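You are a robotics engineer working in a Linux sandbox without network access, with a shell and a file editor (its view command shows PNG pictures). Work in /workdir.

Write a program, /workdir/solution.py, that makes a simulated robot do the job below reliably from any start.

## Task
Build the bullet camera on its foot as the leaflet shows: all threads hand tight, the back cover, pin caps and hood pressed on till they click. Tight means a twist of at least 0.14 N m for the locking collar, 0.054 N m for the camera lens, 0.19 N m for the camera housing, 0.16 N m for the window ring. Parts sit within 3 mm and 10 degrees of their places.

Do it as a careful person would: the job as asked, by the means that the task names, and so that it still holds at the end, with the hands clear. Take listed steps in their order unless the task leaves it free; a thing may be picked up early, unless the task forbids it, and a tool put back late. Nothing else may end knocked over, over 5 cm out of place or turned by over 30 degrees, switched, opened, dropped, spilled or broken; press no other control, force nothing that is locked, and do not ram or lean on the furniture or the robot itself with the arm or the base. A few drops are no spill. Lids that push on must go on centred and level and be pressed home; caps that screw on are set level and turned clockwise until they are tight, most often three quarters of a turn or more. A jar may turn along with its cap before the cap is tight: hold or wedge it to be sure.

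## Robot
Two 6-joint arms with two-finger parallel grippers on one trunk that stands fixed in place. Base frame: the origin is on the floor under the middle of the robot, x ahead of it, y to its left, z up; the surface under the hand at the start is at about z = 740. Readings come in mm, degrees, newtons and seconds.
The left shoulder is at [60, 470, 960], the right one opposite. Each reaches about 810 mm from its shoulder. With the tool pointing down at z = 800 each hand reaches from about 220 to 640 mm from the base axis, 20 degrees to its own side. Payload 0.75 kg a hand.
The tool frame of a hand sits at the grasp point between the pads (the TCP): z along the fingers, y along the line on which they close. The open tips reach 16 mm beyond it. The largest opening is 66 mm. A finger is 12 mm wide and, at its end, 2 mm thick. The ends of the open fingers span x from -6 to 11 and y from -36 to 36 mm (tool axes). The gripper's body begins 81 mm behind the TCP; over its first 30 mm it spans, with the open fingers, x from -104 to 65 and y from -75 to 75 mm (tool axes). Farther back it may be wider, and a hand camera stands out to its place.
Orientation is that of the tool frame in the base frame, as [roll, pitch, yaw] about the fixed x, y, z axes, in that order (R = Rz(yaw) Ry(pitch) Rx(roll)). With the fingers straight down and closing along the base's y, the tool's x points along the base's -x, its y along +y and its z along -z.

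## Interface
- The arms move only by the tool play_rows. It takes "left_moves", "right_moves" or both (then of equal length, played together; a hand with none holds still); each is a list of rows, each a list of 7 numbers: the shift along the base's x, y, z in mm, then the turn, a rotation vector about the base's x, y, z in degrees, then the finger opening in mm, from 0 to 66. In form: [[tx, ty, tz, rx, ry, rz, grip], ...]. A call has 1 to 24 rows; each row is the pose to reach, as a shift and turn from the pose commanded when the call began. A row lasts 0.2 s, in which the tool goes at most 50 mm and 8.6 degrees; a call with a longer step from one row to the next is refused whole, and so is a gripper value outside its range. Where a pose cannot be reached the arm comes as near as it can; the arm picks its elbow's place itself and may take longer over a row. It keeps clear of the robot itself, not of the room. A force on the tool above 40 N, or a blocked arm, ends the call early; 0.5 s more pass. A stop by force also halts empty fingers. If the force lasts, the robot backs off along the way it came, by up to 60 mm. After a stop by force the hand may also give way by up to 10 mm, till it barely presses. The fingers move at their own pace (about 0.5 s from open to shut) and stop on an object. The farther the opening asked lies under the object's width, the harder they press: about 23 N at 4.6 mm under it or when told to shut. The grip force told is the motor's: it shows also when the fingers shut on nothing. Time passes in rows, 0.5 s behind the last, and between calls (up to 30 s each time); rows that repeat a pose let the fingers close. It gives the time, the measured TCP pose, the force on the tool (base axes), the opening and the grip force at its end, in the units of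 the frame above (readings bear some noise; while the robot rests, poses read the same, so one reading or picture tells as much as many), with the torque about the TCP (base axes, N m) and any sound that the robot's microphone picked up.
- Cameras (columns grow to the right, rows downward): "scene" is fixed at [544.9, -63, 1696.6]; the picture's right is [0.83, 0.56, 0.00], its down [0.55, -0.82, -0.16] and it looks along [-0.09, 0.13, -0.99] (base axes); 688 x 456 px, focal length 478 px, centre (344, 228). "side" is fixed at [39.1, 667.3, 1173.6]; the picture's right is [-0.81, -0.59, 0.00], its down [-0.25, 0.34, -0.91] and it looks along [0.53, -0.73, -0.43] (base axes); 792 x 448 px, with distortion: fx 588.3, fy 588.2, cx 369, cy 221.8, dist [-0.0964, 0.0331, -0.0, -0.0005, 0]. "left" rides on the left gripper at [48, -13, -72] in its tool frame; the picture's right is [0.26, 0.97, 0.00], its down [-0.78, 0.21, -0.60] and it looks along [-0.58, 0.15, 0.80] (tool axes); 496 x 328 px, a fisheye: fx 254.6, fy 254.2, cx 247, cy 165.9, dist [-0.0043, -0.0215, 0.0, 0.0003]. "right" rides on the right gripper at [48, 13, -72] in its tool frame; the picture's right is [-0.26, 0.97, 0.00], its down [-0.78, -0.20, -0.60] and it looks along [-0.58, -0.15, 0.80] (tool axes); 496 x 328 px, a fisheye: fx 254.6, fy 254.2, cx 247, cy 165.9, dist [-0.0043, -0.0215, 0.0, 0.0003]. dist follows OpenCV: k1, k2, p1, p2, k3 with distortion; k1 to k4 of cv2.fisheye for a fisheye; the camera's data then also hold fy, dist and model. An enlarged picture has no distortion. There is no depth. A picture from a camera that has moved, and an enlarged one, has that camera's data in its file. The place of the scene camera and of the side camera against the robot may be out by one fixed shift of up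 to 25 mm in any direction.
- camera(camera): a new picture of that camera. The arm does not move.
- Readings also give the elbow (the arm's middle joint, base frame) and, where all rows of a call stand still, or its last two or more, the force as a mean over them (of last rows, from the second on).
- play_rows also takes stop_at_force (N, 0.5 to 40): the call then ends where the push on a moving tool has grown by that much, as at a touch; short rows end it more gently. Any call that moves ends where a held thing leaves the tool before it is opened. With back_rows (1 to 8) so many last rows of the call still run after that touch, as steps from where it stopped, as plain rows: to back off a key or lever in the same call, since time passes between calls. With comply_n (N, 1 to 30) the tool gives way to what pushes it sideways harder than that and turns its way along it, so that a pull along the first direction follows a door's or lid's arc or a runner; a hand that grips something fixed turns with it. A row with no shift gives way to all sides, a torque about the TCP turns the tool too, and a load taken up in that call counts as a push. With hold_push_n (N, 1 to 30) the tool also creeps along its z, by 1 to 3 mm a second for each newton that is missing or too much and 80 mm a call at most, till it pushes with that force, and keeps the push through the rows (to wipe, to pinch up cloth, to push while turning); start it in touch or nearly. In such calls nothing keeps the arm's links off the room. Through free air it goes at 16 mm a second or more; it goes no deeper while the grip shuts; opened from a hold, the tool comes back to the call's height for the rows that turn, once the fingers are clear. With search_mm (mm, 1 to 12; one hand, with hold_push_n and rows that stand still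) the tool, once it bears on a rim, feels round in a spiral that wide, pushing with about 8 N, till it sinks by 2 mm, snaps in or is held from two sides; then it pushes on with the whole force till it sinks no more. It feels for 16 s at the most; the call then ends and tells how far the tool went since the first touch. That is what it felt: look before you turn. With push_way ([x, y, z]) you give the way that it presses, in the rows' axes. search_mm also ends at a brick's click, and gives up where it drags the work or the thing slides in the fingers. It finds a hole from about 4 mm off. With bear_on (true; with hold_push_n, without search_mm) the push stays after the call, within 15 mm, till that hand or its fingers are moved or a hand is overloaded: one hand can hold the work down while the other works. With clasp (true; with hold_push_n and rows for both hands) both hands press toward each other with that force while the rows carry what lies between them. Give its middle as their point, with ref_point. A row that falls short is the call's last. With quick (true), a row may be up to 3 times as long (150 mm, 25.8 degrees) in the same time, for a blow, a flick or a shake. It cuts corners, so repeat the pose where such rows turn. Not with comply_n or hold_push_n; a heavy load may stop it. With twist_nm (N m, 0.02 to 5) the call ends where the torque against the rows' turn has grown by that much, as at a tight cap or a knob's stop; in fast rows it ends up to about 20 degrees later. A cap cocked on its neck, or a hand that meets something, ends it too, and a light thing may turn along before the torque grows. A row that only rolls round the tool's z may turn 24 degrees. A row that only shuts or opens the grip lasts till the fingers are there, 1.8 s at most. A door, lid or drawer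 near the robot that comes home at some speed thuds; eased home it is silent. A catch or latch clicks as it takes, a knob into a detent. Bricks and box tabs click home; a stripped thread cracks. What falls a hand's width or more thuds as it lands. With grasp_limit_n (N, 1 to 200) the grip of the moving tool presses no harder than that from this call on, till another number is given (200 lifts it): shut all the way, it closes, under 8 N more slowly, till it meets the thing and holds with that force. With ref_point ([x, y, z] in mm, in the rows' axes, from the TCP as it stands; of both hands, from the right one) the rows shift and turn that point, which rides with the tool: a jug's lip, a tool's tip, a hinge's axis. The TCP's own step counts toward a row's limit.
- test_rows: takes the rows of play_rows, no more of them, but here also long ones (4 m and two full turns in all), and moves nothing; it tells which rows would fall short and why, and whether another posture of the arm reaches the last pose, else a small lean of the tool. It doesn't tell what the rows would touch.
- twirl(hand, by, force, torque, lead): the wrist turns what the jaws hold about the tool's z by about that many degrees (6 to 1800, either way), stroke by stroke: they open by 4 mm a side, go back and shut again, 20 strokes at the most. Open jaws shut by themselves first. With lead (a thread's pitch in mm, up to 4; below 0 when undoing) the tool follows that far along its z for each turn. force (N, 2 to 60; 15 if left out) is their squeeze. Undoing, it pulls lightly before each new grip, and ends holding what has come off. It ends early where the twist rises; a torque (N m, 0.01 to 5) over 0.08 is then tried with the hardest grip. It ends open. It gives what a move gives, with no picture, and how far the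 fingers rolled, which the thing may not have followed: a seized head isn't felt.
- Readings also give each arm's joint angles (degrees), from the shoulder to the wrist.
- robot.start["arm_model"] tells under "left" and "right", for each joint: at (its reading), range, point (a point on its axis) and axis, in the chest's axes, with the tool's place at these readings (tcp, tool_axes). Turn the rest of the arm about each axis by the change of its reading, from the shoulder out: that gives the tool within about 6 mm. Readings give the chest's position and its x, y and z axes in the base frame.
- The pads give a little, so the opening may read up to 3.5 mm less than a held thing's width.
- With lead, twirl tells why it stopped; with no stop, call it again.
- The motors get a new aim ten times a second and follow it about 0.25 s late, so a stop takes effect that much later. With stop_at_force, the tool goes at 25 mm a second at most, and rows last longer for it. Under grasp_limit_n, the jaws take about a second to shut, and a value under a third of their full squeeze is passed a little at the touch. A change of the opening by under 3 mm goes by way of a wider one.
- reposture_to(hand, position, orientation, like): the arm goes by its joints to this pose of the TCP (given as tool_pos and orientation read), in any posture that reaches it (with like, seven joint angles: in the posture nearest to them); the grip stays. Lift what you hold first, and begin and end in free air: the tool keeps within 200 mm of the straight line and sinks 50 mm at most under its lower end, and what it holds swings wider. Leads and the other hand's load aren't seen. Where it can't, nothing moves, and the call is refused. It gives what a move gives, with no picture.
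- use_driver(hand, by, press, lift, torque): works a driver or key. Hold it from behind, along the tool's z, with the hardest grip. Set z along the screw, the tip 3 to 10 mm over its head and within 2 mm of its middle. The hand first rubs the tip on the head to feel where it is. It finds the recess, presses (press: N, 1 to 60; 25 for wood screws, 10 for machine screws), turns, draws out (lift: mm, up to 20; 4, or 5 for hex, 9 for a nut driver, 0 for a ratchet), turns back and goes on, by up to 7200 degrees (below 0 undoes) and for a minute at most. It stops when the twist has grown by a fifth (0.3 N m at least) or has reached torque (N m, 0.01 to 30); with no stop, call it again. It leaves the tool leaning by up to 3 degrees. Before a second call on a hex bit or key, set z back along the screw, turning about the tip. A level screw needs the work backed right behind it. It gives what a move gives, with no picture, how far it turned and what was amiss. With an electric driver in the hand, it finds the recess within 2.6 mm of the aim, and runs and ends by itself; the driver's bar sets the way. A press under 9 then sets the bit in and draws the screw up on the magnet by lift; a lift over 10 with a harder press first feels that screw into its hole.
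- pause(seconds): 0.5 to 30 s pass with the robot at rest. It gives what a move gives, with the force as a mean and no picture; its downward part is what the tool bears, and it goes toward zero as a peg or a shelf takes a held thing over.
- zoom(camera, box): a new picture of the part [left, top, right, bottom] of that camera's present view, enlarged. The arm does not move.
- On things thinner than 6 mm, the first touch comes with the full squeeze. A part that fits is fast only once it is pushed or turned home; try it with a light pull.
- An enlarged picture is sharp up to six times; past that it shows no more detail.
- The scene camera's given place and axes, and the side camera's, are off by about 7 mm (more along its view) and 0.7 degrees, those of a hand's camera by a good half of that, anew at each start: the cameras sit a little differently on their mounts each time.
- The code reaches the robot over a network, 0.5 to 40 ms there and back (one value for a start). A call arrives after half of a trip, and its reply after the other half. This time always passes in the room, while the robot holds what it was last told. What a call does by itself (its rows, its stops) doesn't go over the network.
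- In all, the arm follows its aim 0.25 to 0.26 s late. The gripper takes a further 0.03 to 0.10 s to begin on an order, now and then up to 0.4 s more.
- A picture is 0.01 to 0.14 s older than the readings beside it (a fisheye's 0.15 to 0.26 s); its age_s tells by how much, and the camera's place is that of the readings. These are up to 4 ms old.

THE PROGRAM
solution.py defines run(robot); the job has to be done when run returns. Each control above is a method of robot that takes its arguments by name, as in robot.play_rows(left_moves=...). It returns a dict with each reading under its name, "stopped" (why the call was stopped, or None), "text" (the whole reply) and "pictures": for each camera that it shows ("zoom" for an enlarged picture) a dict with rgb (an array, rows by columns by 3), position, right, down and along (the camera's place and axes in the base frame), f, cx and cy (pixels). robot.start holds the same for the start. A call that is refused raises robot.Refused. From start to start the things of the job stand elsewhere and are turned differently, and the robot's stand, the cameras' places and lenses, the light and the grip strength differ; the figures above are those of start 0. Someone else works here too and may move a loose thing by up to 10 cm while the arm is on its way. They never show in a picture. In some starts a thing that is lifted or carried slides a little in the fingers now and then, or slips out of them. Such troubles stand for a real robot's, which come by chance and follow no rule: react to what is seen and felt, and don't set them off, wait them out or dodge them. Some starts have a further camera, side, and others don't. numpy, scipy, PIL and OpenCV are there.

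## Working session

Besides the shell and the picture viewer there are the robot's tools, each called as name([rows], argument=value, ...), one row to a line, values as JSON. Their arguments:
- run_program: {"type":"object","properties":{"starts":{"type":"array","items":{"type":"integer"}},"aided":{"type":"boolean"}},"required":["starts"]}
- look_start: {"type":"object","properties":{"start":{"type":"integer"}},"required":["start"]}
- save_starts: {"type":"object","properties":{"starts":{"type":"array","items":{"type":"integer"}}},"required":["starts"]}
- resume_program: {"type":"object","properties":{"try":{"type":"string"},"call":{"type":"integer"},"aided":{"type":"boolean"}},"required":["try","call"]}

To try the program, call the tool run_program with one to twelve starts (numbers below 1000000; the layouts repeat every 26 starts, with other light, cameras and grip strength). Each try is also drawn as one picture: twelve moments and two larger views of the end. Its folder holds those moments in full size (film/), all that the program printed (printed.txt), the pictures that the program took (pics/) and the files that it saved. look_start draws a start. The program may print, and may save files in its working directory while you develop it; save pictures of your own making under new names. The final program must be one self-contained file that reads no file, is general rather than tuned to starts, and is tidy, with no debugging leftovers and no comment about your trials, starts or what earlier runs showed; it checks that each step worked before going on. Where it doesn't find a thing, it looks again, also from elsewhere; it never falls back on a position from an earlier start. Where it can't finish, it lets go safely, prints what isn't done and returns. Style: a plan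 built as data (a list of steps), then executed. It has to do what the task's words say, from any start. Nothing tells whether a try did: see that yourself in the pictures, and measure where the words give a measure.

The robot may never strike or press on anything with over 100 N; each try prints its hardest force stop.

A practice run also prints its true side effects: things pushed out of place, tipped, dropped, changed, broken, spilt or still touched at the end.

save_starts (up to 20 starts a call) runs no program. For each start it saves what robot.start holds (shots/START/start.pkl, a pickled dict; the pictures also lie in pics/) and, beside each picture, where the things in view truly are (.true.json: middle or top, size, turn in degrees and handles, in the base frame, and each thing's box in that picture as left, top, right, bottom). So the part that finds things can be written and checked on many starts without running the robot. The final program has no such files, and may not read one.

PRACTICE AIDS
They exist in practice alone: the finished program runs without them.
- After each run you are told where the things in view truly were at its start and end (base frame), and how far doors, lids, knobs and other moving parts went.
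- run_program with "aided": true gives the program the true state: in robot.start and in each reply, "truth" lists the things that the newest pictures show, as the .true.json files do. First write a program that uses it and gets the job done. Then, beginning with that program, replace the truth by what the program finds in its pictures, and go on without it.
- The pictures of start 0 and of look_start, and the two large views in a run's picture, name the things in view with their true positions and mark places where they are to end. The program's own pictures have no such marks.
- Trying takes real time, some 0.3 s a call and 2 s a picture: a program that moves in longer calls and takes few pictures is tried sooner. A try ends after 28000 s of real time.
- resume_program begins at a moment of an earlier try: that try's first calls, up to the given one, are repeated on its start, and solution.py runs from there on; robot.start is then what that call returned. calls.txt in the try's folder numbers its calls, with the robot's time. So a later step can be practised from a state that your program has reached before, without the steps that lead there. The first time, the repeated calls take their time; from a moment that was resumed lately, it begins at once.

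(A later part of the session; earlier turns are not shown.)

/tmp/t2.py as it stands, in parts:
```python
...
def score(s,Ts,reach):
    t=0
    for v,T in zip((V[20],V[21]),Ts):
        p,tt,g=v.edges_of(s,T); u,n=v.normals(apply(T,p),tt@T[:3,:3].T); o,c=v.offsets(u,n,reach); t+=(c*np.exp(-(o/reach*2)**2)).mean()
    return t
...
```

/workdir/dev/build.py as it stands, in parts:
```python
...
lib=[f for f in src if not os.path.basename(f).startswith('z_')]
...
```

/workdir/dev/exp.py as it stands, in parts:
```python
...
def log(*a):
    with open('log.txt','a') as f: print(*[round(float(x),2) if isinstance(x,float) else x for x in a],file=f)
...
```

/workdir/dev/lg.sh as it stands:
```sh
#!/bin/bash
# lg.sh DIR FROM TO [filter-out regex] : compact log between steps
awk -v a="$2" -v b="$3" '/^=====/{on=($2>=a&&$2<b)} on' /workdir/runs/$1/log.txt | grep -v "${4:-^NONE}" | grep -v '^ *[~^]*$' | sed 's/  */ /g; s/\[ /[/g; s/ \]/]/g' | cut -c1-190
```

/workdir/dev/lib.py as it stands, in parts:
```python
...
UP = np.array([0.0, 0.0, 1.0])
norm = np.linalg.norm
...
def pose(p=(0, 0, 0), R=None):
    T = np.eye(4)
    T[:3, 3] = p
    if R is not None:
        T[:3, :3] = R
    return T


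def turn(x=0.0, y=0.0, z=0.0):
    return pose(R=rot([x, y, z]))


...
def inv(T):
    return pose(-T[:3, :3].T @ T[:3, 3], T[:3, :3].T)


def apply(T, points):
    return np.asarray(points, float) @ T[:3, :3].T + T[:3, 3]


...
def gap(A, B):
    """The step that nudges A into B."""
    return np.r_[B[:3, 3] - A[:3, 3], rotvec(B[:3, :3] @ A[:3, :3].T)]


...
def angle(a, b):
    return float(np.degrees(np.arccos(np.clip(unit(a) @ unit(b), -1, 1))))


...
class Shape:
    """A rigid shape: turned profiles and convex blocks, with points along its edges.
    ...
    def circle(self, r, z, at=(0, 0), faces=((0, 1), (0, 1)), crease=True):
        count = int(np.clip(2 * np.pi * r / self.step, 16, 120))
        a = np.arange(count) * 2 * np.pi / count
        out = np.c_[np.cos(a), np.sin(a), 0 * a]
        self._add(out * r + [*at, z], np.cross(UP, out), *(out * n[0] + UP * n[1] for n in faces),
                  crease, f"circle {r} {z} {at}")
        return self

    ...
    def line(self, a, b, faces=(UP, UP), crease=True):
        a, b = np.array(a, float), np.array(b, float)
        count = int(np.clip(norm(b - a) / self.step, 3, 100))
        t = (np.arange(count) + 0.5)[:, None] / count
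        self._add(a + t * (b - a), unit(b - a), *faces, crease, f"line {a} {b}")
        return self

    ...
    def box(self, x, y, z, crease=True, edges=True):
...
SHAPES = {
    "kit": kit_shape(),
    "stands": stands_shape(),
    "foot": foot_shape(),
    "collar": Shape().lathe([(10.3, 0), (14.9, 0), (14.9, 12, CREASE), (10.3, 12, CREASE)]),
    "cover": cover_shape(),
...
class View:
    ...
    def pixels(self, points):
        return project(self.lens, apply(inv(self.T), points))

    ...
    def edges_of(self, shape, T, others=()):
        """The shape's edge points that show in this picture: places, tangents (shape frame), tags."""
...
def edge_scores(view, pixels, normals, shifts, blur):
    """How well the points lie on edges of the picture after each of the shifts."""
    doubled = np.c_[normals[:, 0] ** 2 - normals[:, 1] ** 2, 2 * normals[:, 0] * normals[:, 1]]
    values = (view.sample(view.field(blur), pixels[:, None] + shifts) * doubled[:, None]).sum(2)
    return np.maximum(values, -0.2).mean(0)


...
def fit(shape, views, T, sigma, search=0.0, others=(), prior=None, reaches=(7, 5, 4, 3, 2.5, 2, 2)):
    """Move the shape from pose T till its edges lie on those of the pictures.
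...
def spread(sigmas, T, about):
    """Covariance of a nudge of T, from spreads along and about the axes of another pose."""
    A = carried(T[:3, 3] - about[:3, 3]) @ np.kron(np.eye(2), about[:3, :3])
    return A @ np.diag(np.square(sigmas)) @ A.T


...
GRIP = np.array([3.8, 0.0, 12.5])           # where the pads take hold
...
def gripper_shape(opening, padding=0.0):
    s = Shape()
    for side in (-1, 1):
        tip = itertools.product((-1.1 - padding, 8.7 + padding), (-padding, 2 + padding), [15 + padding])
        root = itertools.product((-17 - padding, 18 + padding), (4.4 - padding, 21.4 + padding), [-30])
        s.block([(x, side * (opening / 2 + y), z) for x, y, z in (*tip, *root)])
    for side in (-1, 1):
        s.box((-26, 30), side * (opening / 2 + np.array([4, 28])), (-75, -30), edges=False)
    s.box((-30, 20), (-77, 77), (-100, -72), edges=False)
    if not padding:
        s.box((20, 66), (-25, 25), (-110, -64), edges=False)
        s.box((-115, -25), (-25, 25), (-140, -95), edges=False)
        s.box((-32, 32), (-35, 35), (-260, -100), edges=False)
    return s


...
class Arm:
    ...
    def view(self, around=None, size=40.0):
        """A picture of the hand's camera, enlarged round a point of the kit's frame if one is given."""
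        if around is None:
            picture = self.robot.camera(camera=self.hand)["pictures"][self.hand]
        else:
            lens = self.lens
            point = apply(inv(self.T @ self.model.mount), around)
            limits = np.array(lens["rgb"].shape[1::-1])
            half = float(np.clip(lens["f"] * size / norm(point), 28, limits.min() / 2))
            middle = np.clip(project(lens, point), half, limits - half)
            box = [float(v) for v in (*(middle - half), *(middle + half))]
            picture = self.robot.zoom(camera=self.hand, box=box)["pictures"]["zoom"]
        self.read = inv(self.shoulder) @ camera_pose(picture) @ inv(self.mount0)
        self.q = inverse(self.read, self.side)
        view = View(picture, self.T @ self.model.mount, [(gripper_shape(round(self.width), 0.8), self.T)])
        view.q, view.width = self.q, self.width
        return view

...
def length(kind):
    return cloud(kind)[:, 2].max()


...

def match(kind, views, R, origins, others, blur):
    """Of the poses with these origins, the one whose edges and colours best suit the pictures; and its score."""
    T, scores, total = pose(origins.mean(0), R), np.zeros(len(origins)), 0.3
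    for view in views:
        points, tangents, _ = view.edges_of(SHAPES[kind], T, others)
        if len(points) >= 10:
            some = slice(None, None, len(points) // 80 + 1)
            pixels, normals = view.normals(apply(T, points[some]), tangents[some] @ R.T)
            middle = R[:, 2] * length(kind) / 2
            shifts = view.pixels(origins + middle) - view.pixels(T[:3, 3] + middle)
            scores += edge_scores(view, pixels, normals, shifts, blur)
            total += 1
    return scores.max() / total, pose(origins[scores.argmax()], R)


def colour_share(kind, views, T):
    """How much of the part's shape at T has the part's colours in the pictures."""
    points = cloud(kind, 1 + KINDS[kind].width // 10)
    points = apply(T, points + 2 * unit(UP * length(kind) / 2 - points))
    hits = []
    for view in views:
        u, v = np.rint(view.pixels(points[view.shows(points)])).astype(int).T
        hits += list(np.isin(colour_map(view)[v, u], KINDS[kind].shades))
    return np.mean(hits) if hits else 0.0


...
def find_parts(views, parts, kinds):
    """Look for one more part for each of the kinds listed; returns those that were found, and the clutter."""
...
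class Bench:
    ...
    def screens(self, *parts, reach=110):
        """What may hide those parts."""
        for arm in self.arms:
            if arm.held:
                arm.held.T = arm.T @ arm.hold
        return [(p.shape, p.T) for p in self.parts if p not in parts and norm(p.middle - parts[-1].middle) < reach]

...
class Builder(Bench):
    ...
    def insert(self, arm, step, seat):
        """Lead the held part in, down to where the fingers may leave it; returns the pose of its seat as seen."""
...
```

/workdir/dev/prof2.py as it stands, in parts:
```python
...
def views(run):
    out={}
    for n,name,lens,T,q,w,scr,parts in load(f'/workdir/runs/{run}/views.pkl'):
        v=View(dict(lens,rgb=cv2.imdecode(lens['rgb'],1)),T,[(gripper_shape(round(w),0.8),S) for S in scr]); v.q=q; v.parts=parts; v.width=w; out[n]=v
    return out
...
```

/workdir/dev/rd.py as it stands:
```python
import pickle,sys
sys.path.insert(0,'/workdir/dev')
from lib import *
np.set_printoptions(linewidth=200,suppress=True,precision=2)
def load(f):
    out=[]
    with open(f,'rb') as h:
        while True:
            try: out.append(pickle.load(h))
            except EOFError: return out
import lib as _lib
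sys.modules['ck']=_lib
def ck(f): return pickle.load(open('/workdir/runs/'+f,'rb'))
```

```bash
cd /workdir; dev/lg.sh 032_start25 9 10 '^lower\|^arrived' | tail -32; dev/lg.sh 032_start25 11 12 '^lower' | head -24
```

```text
===== 9 lens
plan lens direct 2.5 best 2.5 right lean 30 goal [-0.01 0.41 83.6] yaw -89 t 418.0
seen v84 lens 0.72/144 [-0.7 -1.1 -0. -0.1 -0.2 -0.] at [92.3 -148.1 -0.] tilt 0.3 TRUE 93 -147 0.0 y-97 t0
settled 3 [-0.08 -0.33 0.45]
closed 14.3
stack v85 0.84/331 [0.1 -1. 0.4 -0.1 -0.5 -0.] at [0.1 -0.5 80.] tilt 0.5 [0.1 0.8 -0.2]
held v85 lens 0.77/245 [-1.3 -1. 1.1 0.3 0.5 0.] at [-2. 2.7 102.9] tilt 0.7 TRUE -1 3 102.0 y-89 t1
settled 2 [-0.23 0.69 1.28]
settled 6 [0.28 0.17 -0.7]
stack v87 0.87/265 [-0.1 0.5 0.7 -0.4 0.3 -0.] at [0.6 -0.2 80.3] tilt 0.5 [0.2 0.4 -0.9]
held v87 lens 0.80/217 [0.1 -0.1 -0.1 -0.2 0. 0.] at [0.7 -0. 87.4] tilt 0.7 TRUE 1 0 87.0 y-88 t1
inserted 0.5 [-0.01 0.16 3.12 0.28 0.37 0.67]
stack v89 0.88/254 [0.1 0.4 1. -0.1 -0.5 -0.] at [0.3 -0.4 80.6] tilt 0.5 [0. 0.9 -1.1]
placed v89 lens 0.89/253 [0.1 0. 0.3 0.2 -0.3 -0.] at [0.4 -0.3 87.8] tilt 0.7 TRUE 1 0 87.0 y-88 t0
strokes left 25 0 -90
stack v91 0.90/260 [-0.3 -0.3 -0.2 0.1 -0.4 -0.] at [0.6 -0.8 79.4] tilt 0.4 [0.1 1.2 0.9]
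placed v91 lens 0.88/237 [0.1 0.2 0.2 0.7 -0.9 -0.] at [0.8 -0.6 86.8] tilt 1.9 TRUE 1 0 87.0 y-88 t0
settled 5 [-0.43 -1.02 0.24]
stroke 1 86.98 15.1 [0.24 0.16 1.04] [0.01 -0.06 0.13] TRUE 0 -1 87.0 y-177 t2
stack v93 0.88/263 [-1. -0.3 0.1 0.2 -0.5 0.] at [0.2 -0.9 79.7] tilt 0.5 [-0.2 0.9 0.7]
placed v93 lens 0.85/230 [0.2 0.2 -0.3 0.9 -1.1 -0.] at [0.4 -0.7 86.8] tilt 1.9 TRUE 0 0 87.0 y-177 t0
settled 0 [-0.58 -0.08 0.48]
stroke 2 86.73 14.8 [1.61 -0.11 0.89] [0.07 0.1 0.09] TRUE 1 -1 87.0 y94 t2
stack v95 0.88/256 [-0.6 0. -0.1 0.2 -0.4 -0.] at [0.3 -0.6 79.5] tilt 0.4 [-0. 0.9 0.8]
placed v95 lens 0.89/233 [0.2 0.2 -0.2 0.8 -1.2 -0.] at [0.5 -0.5 86.4] tilt 1.9 TRUE 0 0 86.0 y94 t0
settled 1 [0.03 0.65 -0.08]
TROUBLE the fingers missed the lens
CHECKPOINT s10 call 464 t 499.3
===== 11 cap
plan cap direct 6.72 best 6.72 right lean 40 goal [1.14 -17.43 93.8] yaw -160 t 531.9
seen v104 cap 0.98/86 [0.1 0.2 -0.4 0.2 -0.3 -0.] at [34.1 -68.8 -0.4] tilt 0.4 TRUE 34 -69 0.0 y-179 t0
settled 1 [0.03 -0.78 -0.03]
closed 7.6
stack v105 0.83/285 [-0.3 0. 0.6 0.1 -0.2 -0.3] at [0.9 -0.4 26.6] tilt 0.2 [-2. 1.3 0.2]
held v105 cap 0.51/94 [0.2 0.3 1.9 -0.5 0.1 -0.] at [3.3 -16.5 116.9] tilt 0.7 TRUE 3 -18 117.0 y-163 t0
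settled 4 [-0.88 -0.62 3.98]
unsettled [0.92 0.2 5.98]
stack v107 0.87/485 [-0.1 -0.5 0.7 0.1 -0.2 -0.1] at [0.8 -0.9 26.7] tilt 0.2 [-2.4 2. 0.4]
held v107 cap 0.79/71 [-0.1 -1.2 0.7 1.1 0.1 -0.] at [2.8 -17.3 102.5] tilt 0.5 TRUE 3 -18 102.0 y-162 t1
inserted 5.43 [2.27 0.75 8.08 0.03 0.72 0.72]
stack v109 0.83/341 [-0. -0. 0.7 0.1 -0.2 -0.5] at [0.9 -0.9 26.7] tilt 0.2 [-2.3 1.5 0.1]
held v109 cap 0.84/81 [-0.3 -0.8 0.2 -0.7 0.3 -0.] at [-0.2 -17.3 105.9] tilt 1.0 TRUE 0 -17 105.0 y-162 t1
settled 1 [0.62 -1.31 2.35]
settled 5 [-0.09 -0.08 -0.74]
stack v111 0.89/491 [-0.1 0.1 0.9 -0.2 -0. 0.8] at [0.9 -0.7 26.9] tilt 0.2 [-1.9 1.9 0.4]
held v111 cap 0.84/55 [0. 0.4 -0.1 0.1 0.1 0.] at [0.9 -16.5 96.7] tilt 1.5 TRUE 1 -17 96.0 y-162 t1
inserted 0.22 [0.03 1.04 1.95 -0.88 1.17 0.36]
press 3 [-0.87 -0.18 1.54] [-12.3 -9.2 5.6] 
press 6 [-0.89 -0.14 1.33] [0.9 -0.4 7.7] 
HEARD snap
press 9 [-0.97 -0.43 0.25] [-9.7 -6.3 9.3] snap
stack v113 0.85/445 [0.1 0.1 1.1 0.2 -0.1 -0.2] at [1. -0.7 27.1] tilt 0.2 [-2.3 1.8 0.1]
```

```bash
cd /workdir; dev/lg.sh 032_start25 9 10 '^lower\|^stack\|^placed\|^held' | tail -12;  python - <<'E'
import sys; sys.path.insert(0,"/workdir/dev")
from prof2 import *
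V=views('032_start25'); C=load('/workdir/runs/032_start25/calls.pkl')
for n,name,kw,r in C:
    if 455<=n<=464 and name=='play_rows': print(n,np.round(kw['left_moves'][-1],1),r['left_tool_pos'],r['left_grip_width'],r['left_force'])
def fing(w):
    s=Shape(1.2)
    for side in(-1,1):
        tip=[(x,side*(w/2+y),15) for x,y in((-1.1,0),(8.7,0),(8.7,2),(-1.1,2))]; root=[(x,side*(w/2+y),-30) for x,y in((-17,4.4),(18,4.4),(18,21.4),(-17,21.4))]
        for i in range(4): s.line(tip[i],root[i]); s.line(tip[i],tip[i-1])
    return s
ims=[]
for n in(91,93,95,85):
    own,side=V[n],V[n+1]; T=own.screens[0][1]; w=own.width
    im=cv2.resize((255*(side.rgb/255.)**.5).astype(np.uint8),None,fx=1.9,fy=1.9,interpolation=cv2.INTER_CUBIC)
    for q in (side.pixels(apply(T,fing(w).edges[:,:3]))+.5)*1.9-.5: cv2.circle(im,(int(q[0]*8),int(q[1]*8)),8,(0,255,0),-1,cv2.LINE_AA,3)
    ims.append(im[:600])
cv2.imwrite('/tmp/a.png',np.vstack([np.hstack(ims[:2]),np.hstack(ims[2:])])[...,::-1])
E
```

```text
inserted 0.5 [-0.01 0.16 3.12 0.28 0.37 0.67]
strokes left 25 0 -90
arrived [0.02 -1.85 2.07] [0. 0. 0.]
settled 5 [-0.43 -1.02 0.24]
stroke 1 86.98 15.1 [0.24 0.16 1.04] [0.01 -0.06 0.13] TRUE 0 -1 87.0 y-177 t2
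arrived [-0.58 -0.08 0.48] [0. 0. 0.]
settled 0 [-0.58 -0.08 0.48]
stroke 2 86.73 14.8 [1.61 -0.11 0.89] [0.07 0.1 0.09] TRUE 1 -1 87.0 y94 t2
arrived [1.84 -1.45 0.55] [0.29 0.04 -0.24]
settled 1 [0.03 0.65 -0.08]
TROUBLE the fingers missed the lens
CHECKPOINT s10 call 464 t 499.3
456 [0. 0. 0. 0. 0. 0. 0.] [525.8, 12.9, 873.5] 14.8 [-15.2, 16.8, 0.1]
457 [ 10.9   8.8   2.2   3.8  -6.7 -87.5   0. ] [532.8, 17.2, 877.3] 14.8 [-8.8, 5.7, 2.7]
458 [ 0.  0.  0.  0.  0.  0. 25.] [534.3, 17.3, 873.8] 24.9 [8.5, -6.9, 1.9]
459 [-9.6 -8.9 -2.5 -4.1  6.8 87.6 25. ] [527.1, 11.9, 873.5] 24.9 [-1.3, 2.8, 1.6]
460 [ 0.  0.  0.  0.  0.  0. 25.] [527.3, 11.7, 873.5] 24.9 [1.1, -1.1, 2.5]
463 [-1.2  0.7  6.6  0.   0.   0.  25. ] [525.9, 14.0, 872.6] 24.9 [-6.4, 10.0, -2.4]
464 [0. 0. 0. 0. 0. 0. 0.] [526.7, 12.7, 880.8] 0.0 [-14.0, 17.1, -0.5]
```

View /tmp/a.png

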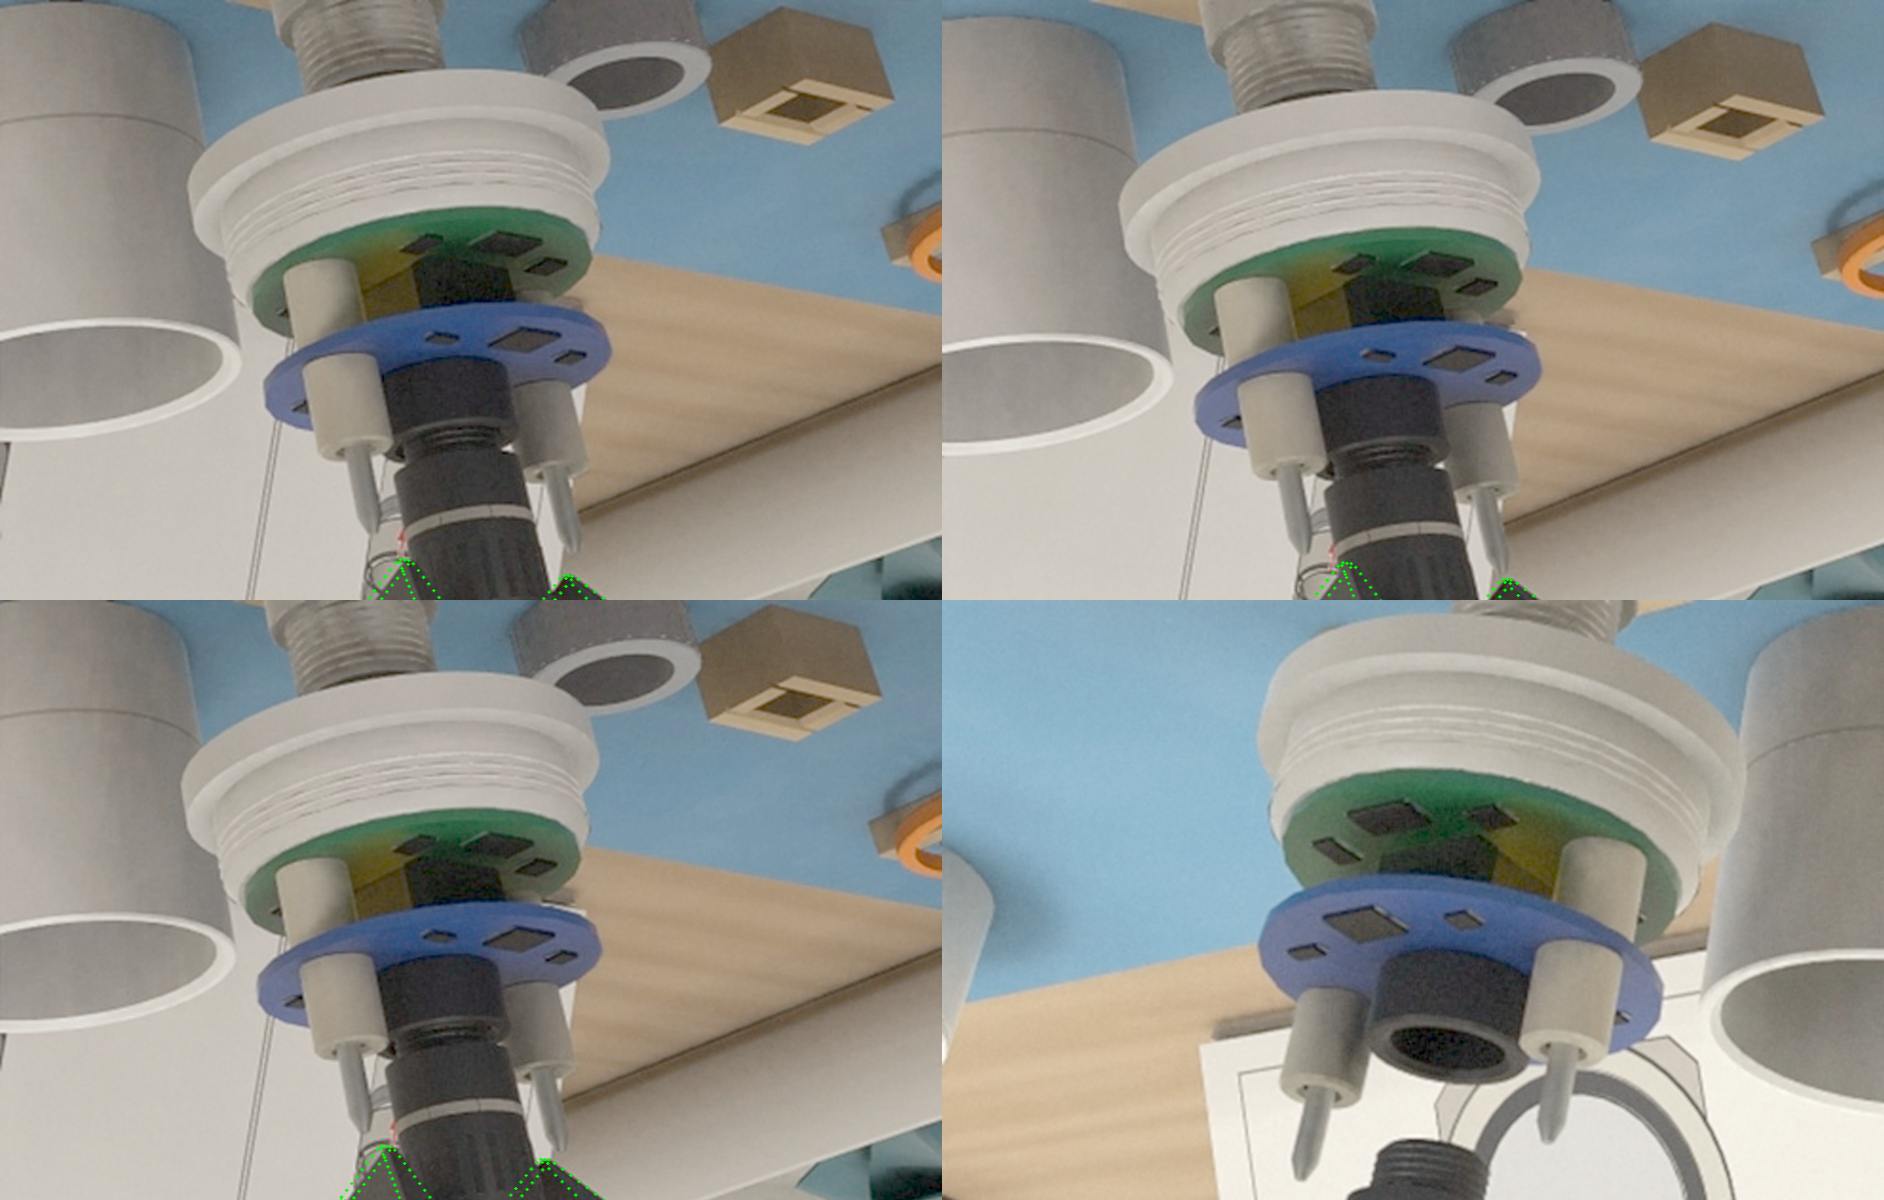

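```bash
cd /workdir; for r in runs/032_*; do grep -B6 -A3 "HEARD pop" $r/log.txt | sed 's/  */ /g' | cut -c1-150; done; grep -h "^press" runs/032_*/log.txt runs/031_*/log.txt | grep snap | sed 's/  */ /g' | awk '{printf "%s ", $2}'; grep -h HEARD runs/03[12]_*/log.txt | sort | uniq -c
```

```text
press 9 [-1.31 -0.3 1.35] [-5.9 5. 11.5] 
press 12 [-1.25 -0.44 1.28] [-2.3 2.2 13.7] 
press 16 [-1.46 -0.29 1.11] [-9. 7.3 14.5] 
press 20 [-1.55 -0.27 1.16] [-11.1 7.7 17.1] 
HEARD snap
press 24 [-1.37 -0.17 0.51] [-12.7 9.9 20.3] snap
HEARD pop
stack v134 0.90/417 [ 0.3 -1. 0.4 -0.1 -0.1 0.1] at [ 1.6 -0.9 26.4] tilt 0.2 [-2.5 -0.6 1.1]
placed v134 cap 0.82/141 [-0.1 -0.1 1.9 -0.9 -0.3 0. ] at [ 1.4 16.2 96.1] tilt 1.1 TRUE 1 17 96.0 y-142 t0
CHECKPOINT end call 674 t 711.9
6 6 3 6 6 9 24 6 3 6 3 6 3 6 6       1 HEARD pop
     15 HEARD snap
```

```bash
cd /workdir
python - <<'E'
p='/workdir/src/g_gripper.py'; s=open(p).read()
s=s.replace("s.box((-26, 30), side *","s.box((-26, 19 if padding else 30), side *")
open(p,'w').write(s)
p='/workdir/src/h_arm.py'; s=open(p).read()
s=s.replace("[(gripper_shape(round(self.width), 0.8), self.T)]","[(gripper_shape(round(self.width + bool(self.held)), 0.6), self.T)]")
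open(p,'w').write(s)
p='/workdir/src/j_seeing.py'; s=open(p).read()
a=s.index('def match(')
s=s[:a]+'''def match(kind, views, R, origins, others, blur, handicaps=0.0):
    """Of the poses with these origins, the one whose edges best suit the pictures; and its score."""
    T, scores, total = pose(origins.mean(0), R), np.zeros(len(origins)), 0.3
    middle = R[:, 2] * length(kind) / 2
    for view in views:
        points, tangents, _ = view.edges_of(SHAPES[kind], T, others)
        if len(points) >= 10:
            some = slice(None, None, len(points) // 80 + 1)
            pixels, normals = view.normals(apply(T, points[some]), tangents[some] @ R.T)
            shifts = view.pixels(origins + middle) - view.pixels(T[:3, 3] + middle)
            scores += edge_scores(view, pixels, normals, shifts, blur)
            total += 1
    scores = scores / total - handicaps
    return scores.max(), pose(origins[scores.argmax()], R)


'''+s[s.index('def colour_share(kind'):]
open(p,'w').write(s)
E
cat > dev/held1.py <<'E'
import sys,re; sys.path.insert(0,"/workdir/dev")
from prof2 import *
import lib,time,glob
lib.dbg=lambda *a: None
def cases():
    for d in sorted(glob.glob('/workdir/runs/03[12]_*')):
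        V=views(d.split('/')[-1]); last=None
        for l in open(d+'/log.txt'):
            m=re.match(r'held v(\d+) (\w+) ([\d.]+)/(\d+) \[(.*?)\] at \[(.*?)\] tilt ([\d.]+) TRUE (\S+) (\S+) (\S+) y(\S+) t(\d+)',l)
            if m and last and last.startswith(f'stack v{m[1]} '):
                n=int(m[1]); own,side=V[n],V[n+1]; k=m[2]; G=own.screens[0][1]
                own.screens=[(gripper_shape(round(own.width+1),.6),G)]; side.screens=[(gripper_shape(66,.6),side.screens[0][1]),own.screens[0]]
                own.slop=side.slop=.03,1.2
                T=min([T for kk,T,f in own.parts if kk==k and not f],key=lambda T:norm(T[:3,3]-G[:3,3]))
                others=[(SHAPES[kk],TT) for kk,TT,f in own.parts if f]
                yield d[-11:],n,k,[own,side],G,T,others,float(m[3]),np.array(m[6].split(),float),float(m[7]),np.array([m[8],m[9],m[10]],float),int(m[12])
            last=l
def held_pose(kind,views,T,pads,others):
    shape=SHAPES[kind]
    def settle(start):
        found=fit(shape,views,start,spread((1.5,.4,1.5,1,3,1),start,pads),0,others,reaches=(7,5,4,3,2.5,2))
        step=gap(inv(pads)@T@inv(T)@pads,inv(pads)@found.T@inv(T)@pads)
        return found.share-0.008*norm(step[:3])-0.003*norm(step[3:]),found
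    best=settle(T)
    if best[0]<0.8:
        ticks=np.arange(-7,7.1,.7); slides=np.array(list(itertools.product(ticks,(-.6,0,.6),ticks))); slides=slides[norm(slides,axis=1)<8]
        options=[]
        for pivot in(0,-5,5,-10,10,-16,16,-23,23,-30,30):
            P=pads@turn(y=pivot)@inv(pads)@T
            options.append(match(kind,views,P[:3,:3],P[:3,3]+slides@pads[:3,:3].T,others,5,.004*norm(slides,axis=1)+.001*abs(pivot)))
        best=max([best]+[settle(P) for _,P in sorted(options,key=lambda o:-o[0])[:3]],key=lambda r:r[0])
    return best[1]
if __name__=='__main__':
    out=[]; tt=0
    for d,n,k,vs,G,T,others,share,at,tilt,true,tt_ in cases():
        t=time.time(); f=held_pose(k,vs,T,G@pose(GRIP),others); tt+=time.time()-t; tl=angle(f.T[:3,2],UP)
        e=f.T[:3,3]-true; out.append((share,f.share,abs(tilt-tt_),abs(tl-tt_)))
        if f.share<.7 or abs(tl-tt_)>2.2 or abs(e).max()>2.2 or abs(tilt-tt_)>2.2: print(d,n,k,'old %.2f t%.0f'%(share,tilt),(at-true).round(1),'new %.2f/%d t%.0f'%(f.share,f.count,tl),e.round(1),'true t',tt_)
    print(len(out),np.mean(out,0),tt/len(out))
E
python dev/build.py; python dev/held1.py
```

```text
031_start16 12 cover old 0.56 t1 [-0.2 -0.4 -0.2] new 0.56/509 t1 [-0.4 -0.3  0.1] true t 1
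/031_start2 28 housing old 0.67 t2 [ 0.1  0.8 -1.5] new 0.45/332 t4 [ 0.4  1.4 -1.3] true t 2
/031_start2 61 window old 0.61 t2 [-0.8 -0.4  0. ] new 0.62/572 t1 [-0.5 -0.4  0. ] true t 1
/031_start2 65 window old 0.52 t1 [-0.9 -0.3  0.3] new 0.53/470 t1 [-0.9 -0.4  0.3] true t 1
/031_start2 67 window old 0.67 t0 [-0.6  0.   0.7] new 0.67/451 t0 [-0.7  0.   0.7] true t 0
/031_start2 69 window old 0.59 t0 [-0.9  0.5 -0.3] new 0.61/585 t0 [-0.8  0.4 -0.3] true t 0
/031_start2 71 window old 0.70 t0 [ 0.   0.  -0.2] new 0.69/539 t1 [ 0.   0.  -0.1] true t 0
031_start21 28 spacer old 0.67 t10 [-0.5 -1.1 -0.3] new 0.74/69 t3 [-0.6 -1.1  0.3] true t 1
031_start21 34 spacer old 0.56 t1 [ 0.6 -0.4 -0.8] new 0.59/56 t5 [ 0.5 -0.3 -1. ] true t 3
031_start21 57 spacer old 0.67 t0 [-0.9 -0.9  0.9] new 0.63/70 t1 [-0.9 -0.9  0.9] true t 2
031_start21 59 spacer old 0.90 t4 [-0.4 -1.5  1. ] new 0.78/67 t5 [-0.4 -1.5  1. ] true t 2
031_start22 28 spacer old 0.78 t1 [ 1.2  1.4 -0.9] new 0.82/77 t2 [ 1.4  1.5 -0.9] true t 0
031_start22 30 spacer old 0.65 t5 [ 0.9  0.  -0.6] new 0.61/67 t0 [ 1.4  0.3 -0.8] true t 1
031_start25 34 spacer old 0.41 t13 [-0.3 -0.6 -0.5] new 0.65/80 t2 [-0.4 -0.5  0.2] true t 0
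031_start25 36 spacer old 0.65 t9 [0.7 0.9 0.1] new 0.75/71 t9 [-0.4 -0.2  0.6] true t 13
031_start25 38 spacer old 0.79 t1 [-1.3 -0.1  0.7] new 0.58/88 t1 [-0.1  0.9 -0.1] true t 4
031_start25 40 spacer old 0.59 t0 [-0.7 -0.7  0.7] new 0.46/65 t1 [-0.4 -0.6  0.6] true t 4
/031_start5 12 collar old 0.67 t0 [-0.3 -0.6 -0.2] new 0.66/220 t1 [-0.2 -0.6 -0.3] true t 1
/031_start9 19 seal old 0.53 t2 [-0.5 -0.2  0. ] new 0.41/341 t1 [-0.3  0.3 -0.2] true t 3
/032_start2 19 seal old 0.47 t2 [-1.6  0.  -0.2] new 0.44/331 t2 [-1.5 -0.  -0.3] true t 4
/032_start2 21 seal old 0.71 t3 [-1.3  0.1 -0.2] new 0.70/205 t5 [-1.2  0.2 -1.8] true t 4
/032_start2 57 window old 0.62 t1 [-0.8 -0.2  0.7] new 0.62/587 t1 [-0.8 -0.2  0.7] true t 1
/032_start2 59 window old 0.69 t1 [-0.8  0.4  0.8] new 0.68/530 t1 [-0.8  0.4  0.8] true t 0
/032_start2 90 hood old 0.43 t2 [-0.4 -0.3 -0.7] new 0.47/549 t0 [-0.3 -0.7  1.6] true t 0
032_start22 28 spacer old 0.74 t1 [ 1.2  1.  -1.2] new 0.67/88 t2 [ 1.4  1.1 -1.2] true t 1
032_start22 30 spacer old 0.43 t12 [-0.6 -0.1  0.1] new 0.61/61 t1 [-0.1  0.2  0.7] true t 1
032_start22 32 spacer old 0.81 t8 [ 1.2  1.8 -0.8] new 0.71/70 t13 [ 0.7  1.5 -0.2] true t 11
032_start22 34 spacer old 0.61 t0 [ 2.3  1.9 -1.5] new 0.71/79 t0 [ 1.3  1.2 -0.5] true t 4
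032_start22 36 spacer old 0.60 t0 [ 1.   1.5 -1.4] new 0.68/69 t1 [ 0.   0.8 -0.5] true t 4
032_start22 38 spacer old 0.68 t0 [ 1.5  1.9 -0.9] new 0.82/71 t0 [-0.1  0.9  0.5] true t 3
032_start22 40 spacer old 0.54 t5 [ 1.2  1.5 -1.4] new 0.44/81 t1 [ 1.1  1.3 -1.6] true t 3
032_start22 45 spacer old 0.49 t17 [-2.2 -2.9  1. ] new 0.71/65 t3 [ 0.1  0.5 -0.1] true t 1
032_start22 47 spacer old 0.78 t14 [1.  0.8 0.1] new 0.92/62 t19 [ 2.5  2.2 -0.2] true t 16
032_start22 49 spacer old 0.90 t0 [ 0.  -0.4  0.5] new 0.86/63 t0 [ 0.2 -0.3  0.4] true t 3
032_start22 51 spacer old 0.76 t0 [-0.2  0.7 -0.4] new 0.63/51 t1 [ 0.1  0.7 -0.5] true t 3
032_start22 56 sensor old 0.83 t2 [-0.1  0.4  0.1] new 0.62/285 t2 [0.2 1.2 0.2] true t 2
032_start22 65 spacer old 0.83 t4 [-0.4 -0.4 -0.1] new 0.66/88 t4 [ 2.   0.8 -2.2] true t 1
032_start22 67 spacer old 0.88 t0 [ 0.4  0.5 -0.3] new 0.81/69 t1 [ 0.5  0.5 -0.3] true t 4
032_start22 69 spacer old 0.72 t1 [ 1.1  0.9 -1.3] new 0.69/68 t1 [ 1.2  0.9 -1.3] true t 3
032_start22 74 spacer old 0.67 t3 [1.  0.7 0.2] new 0.64/76 t2 [1.  0.7 0.2] true t 1
032_start22 76 spacer old 0.65 t6 [-0.1  0.2 -0.4] new 0.66/82 t7 [-0.5 -0.4 -0. ] true t 2
032_start22 78 spacer old 0.77 t1 [-0.7  0.2  0.2] new 0.77/77 t5 [ 0.2  0.9 -0.1] true t 3
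032_start22 122 infrared old 0.50 t4 [ 1.1  0.1 -0.8] new 0.38/294 t1 [ 0.2 -0.3 -0.5] true t 4
032_start22 128 infrared old 0.61 t0 [ 0.8  1.  -0.2] new 0.66/300 t0 [ 1.   1.2 -0.3] true t 1
032_start22 137 cap old 0.30 t2 [-0.4 -0.8 -7.3] new 0.50/104 t8 [-0.4 -1.7  0.7] true t 3
032_start25 28 spacer old 0.76 t2 [0.2 0.  0.2] new 0.81/63 t3 [-1.  -1.3  1. ] true t 1
032_start25 32 spacer old 0.73 t6 [ 0.  -0.1  0.3] new 0.62/66 t1 [ 0.7  0.6 -0.1] true t 2
032_start25 34 spacer old 0.80 t1 [0.3 0.2 0.5] new 0.78/64 t6 [-0.   0.1  0.9] true t 4
032_start25 36 spacer old 0.70 t0 [-1.4 -0.8  0.9] new 0.58/69 t22 [-0.8  0.2  1.6] true t 3
032_start25 43 spacer old 0.60 t1 [-0.2 -0.4 -0.3] new 0.50/62 t1 [ 0.1 -0.6 -0.7] true t 1
032_start25 48 sensor old 0.62 t2 [ 0.6 -0.5 -0.1] new 0.42/321 t1 [ 0.7  0.1 -0. ] true t 2
032_start25 55 spacer old 0.56 t2 [ 0.3  0.4 -1.1] new 0.78/59 t3 [-1.4 -1.3  0.2] true t 0
032_start25 57 spacer old 0.81 t3 [-0.2  0.2  0.2] new 0.60/73 t2 [-0.   0.4  0.2] true t 0
032_start25 62 spacer old 0.79 t1 [ 1.6 -2.1 -1.9] new 0.87/60 t4 [ 0.2 -1.  -0.5] true t 1
032_start25 64 spacer old 0.65 t1 [ 2.  -2.1 -3.5] new 0.57/74 t1 [ 0.9 -1.3 -2.1] true t 1
032_start25 66 spacer old 0.60 t5 [ 2.9 -1.7 -3.7] new 0.77/69 t4 [ 1.  -0.3 -1.2] true t 1
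032_start25 68 spacer old 0.61 t6 [ 2.8 -1.8 -3. ] new 0.83/69 t1 [ 1.  -0.5 -1.5] true t 4
032_start25 70 spacer old 0.66 t5 [ 2.9 -2.5 -3.8] new 0.65/79 t1 [ 1.7 -1.7 -2. ] true t 1
032_start25 72 spacer old 0.70 t0 [ 2.5 -1.7 -3.4] new 0.74/68 t1 [-0.2  0.1 -0.6] true t 4
032_start25 74 spacer old 0.64 t2 [ 2.2 -1.5 -1.8] new 0.51/91 t1 [ 3.3 -2.1 -2.7] true t 5
032_start25 78 spacer old 0.67 t0 [ 2.4 -1.1 -2.4] new 0.71/72 t0 [ 2.  -0.9 -2. ] true t 4
032_start25 80 spacer old 0.71 t1 [ 1.6 -1.6 -2.5] new 0.61/77 t1 [ 1.6 -1.6 -2.5] true t 3
032_start25 98 infrared old 0.46 t2 [ 0.8 -0.4 -0.9] new 0.40/327 t1 [ 0.7 -0.3 -1. ] true t 4
032_start25 118 cap old 0.59 t10 [ 1.1 -2.2 -1.8] new 0.59/100 t8 [0.4 1.  1.1] true t 1
032_start25 120 cap old 0.46 t1 [ 1.  -2.5 -2. ] new 0.83/99 t11 [0.3 0.2 0.4] true t 10
032_start25 122 cap old 0.77 t11 [ 1.8 -4.  -2.3] new 0.61/71 t1 [ 1.2 -2.3 -2. ] true t 10
032_start25 126 cap old 0.76 t11 [ 0.8 -1.3 -1.8] new 0.61/77 t2 [ 1.  -2.3 -2. ] true t 3
032_start25 128 cap old 0.83 t10 [ 0.  -0.6  0.4] new 0.55/99 t6 [-0.1 -0.2  0.6] true t 9
/032_start5 28 spacer old 0.21 t0 [ 0.3  1.3 -1.4] new 0.65/62 t1 [-2.2 -1.1  2.2] true t 2
/032_start9 19 seal old 0.34 t1 [-0.2  0.  -1.5] new 0.34/337 t1 [-0.8 -0.2 -1.6] true t 4
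160 [0.74 0.74 1.5  1.3 ] 0.22800961881875992
```

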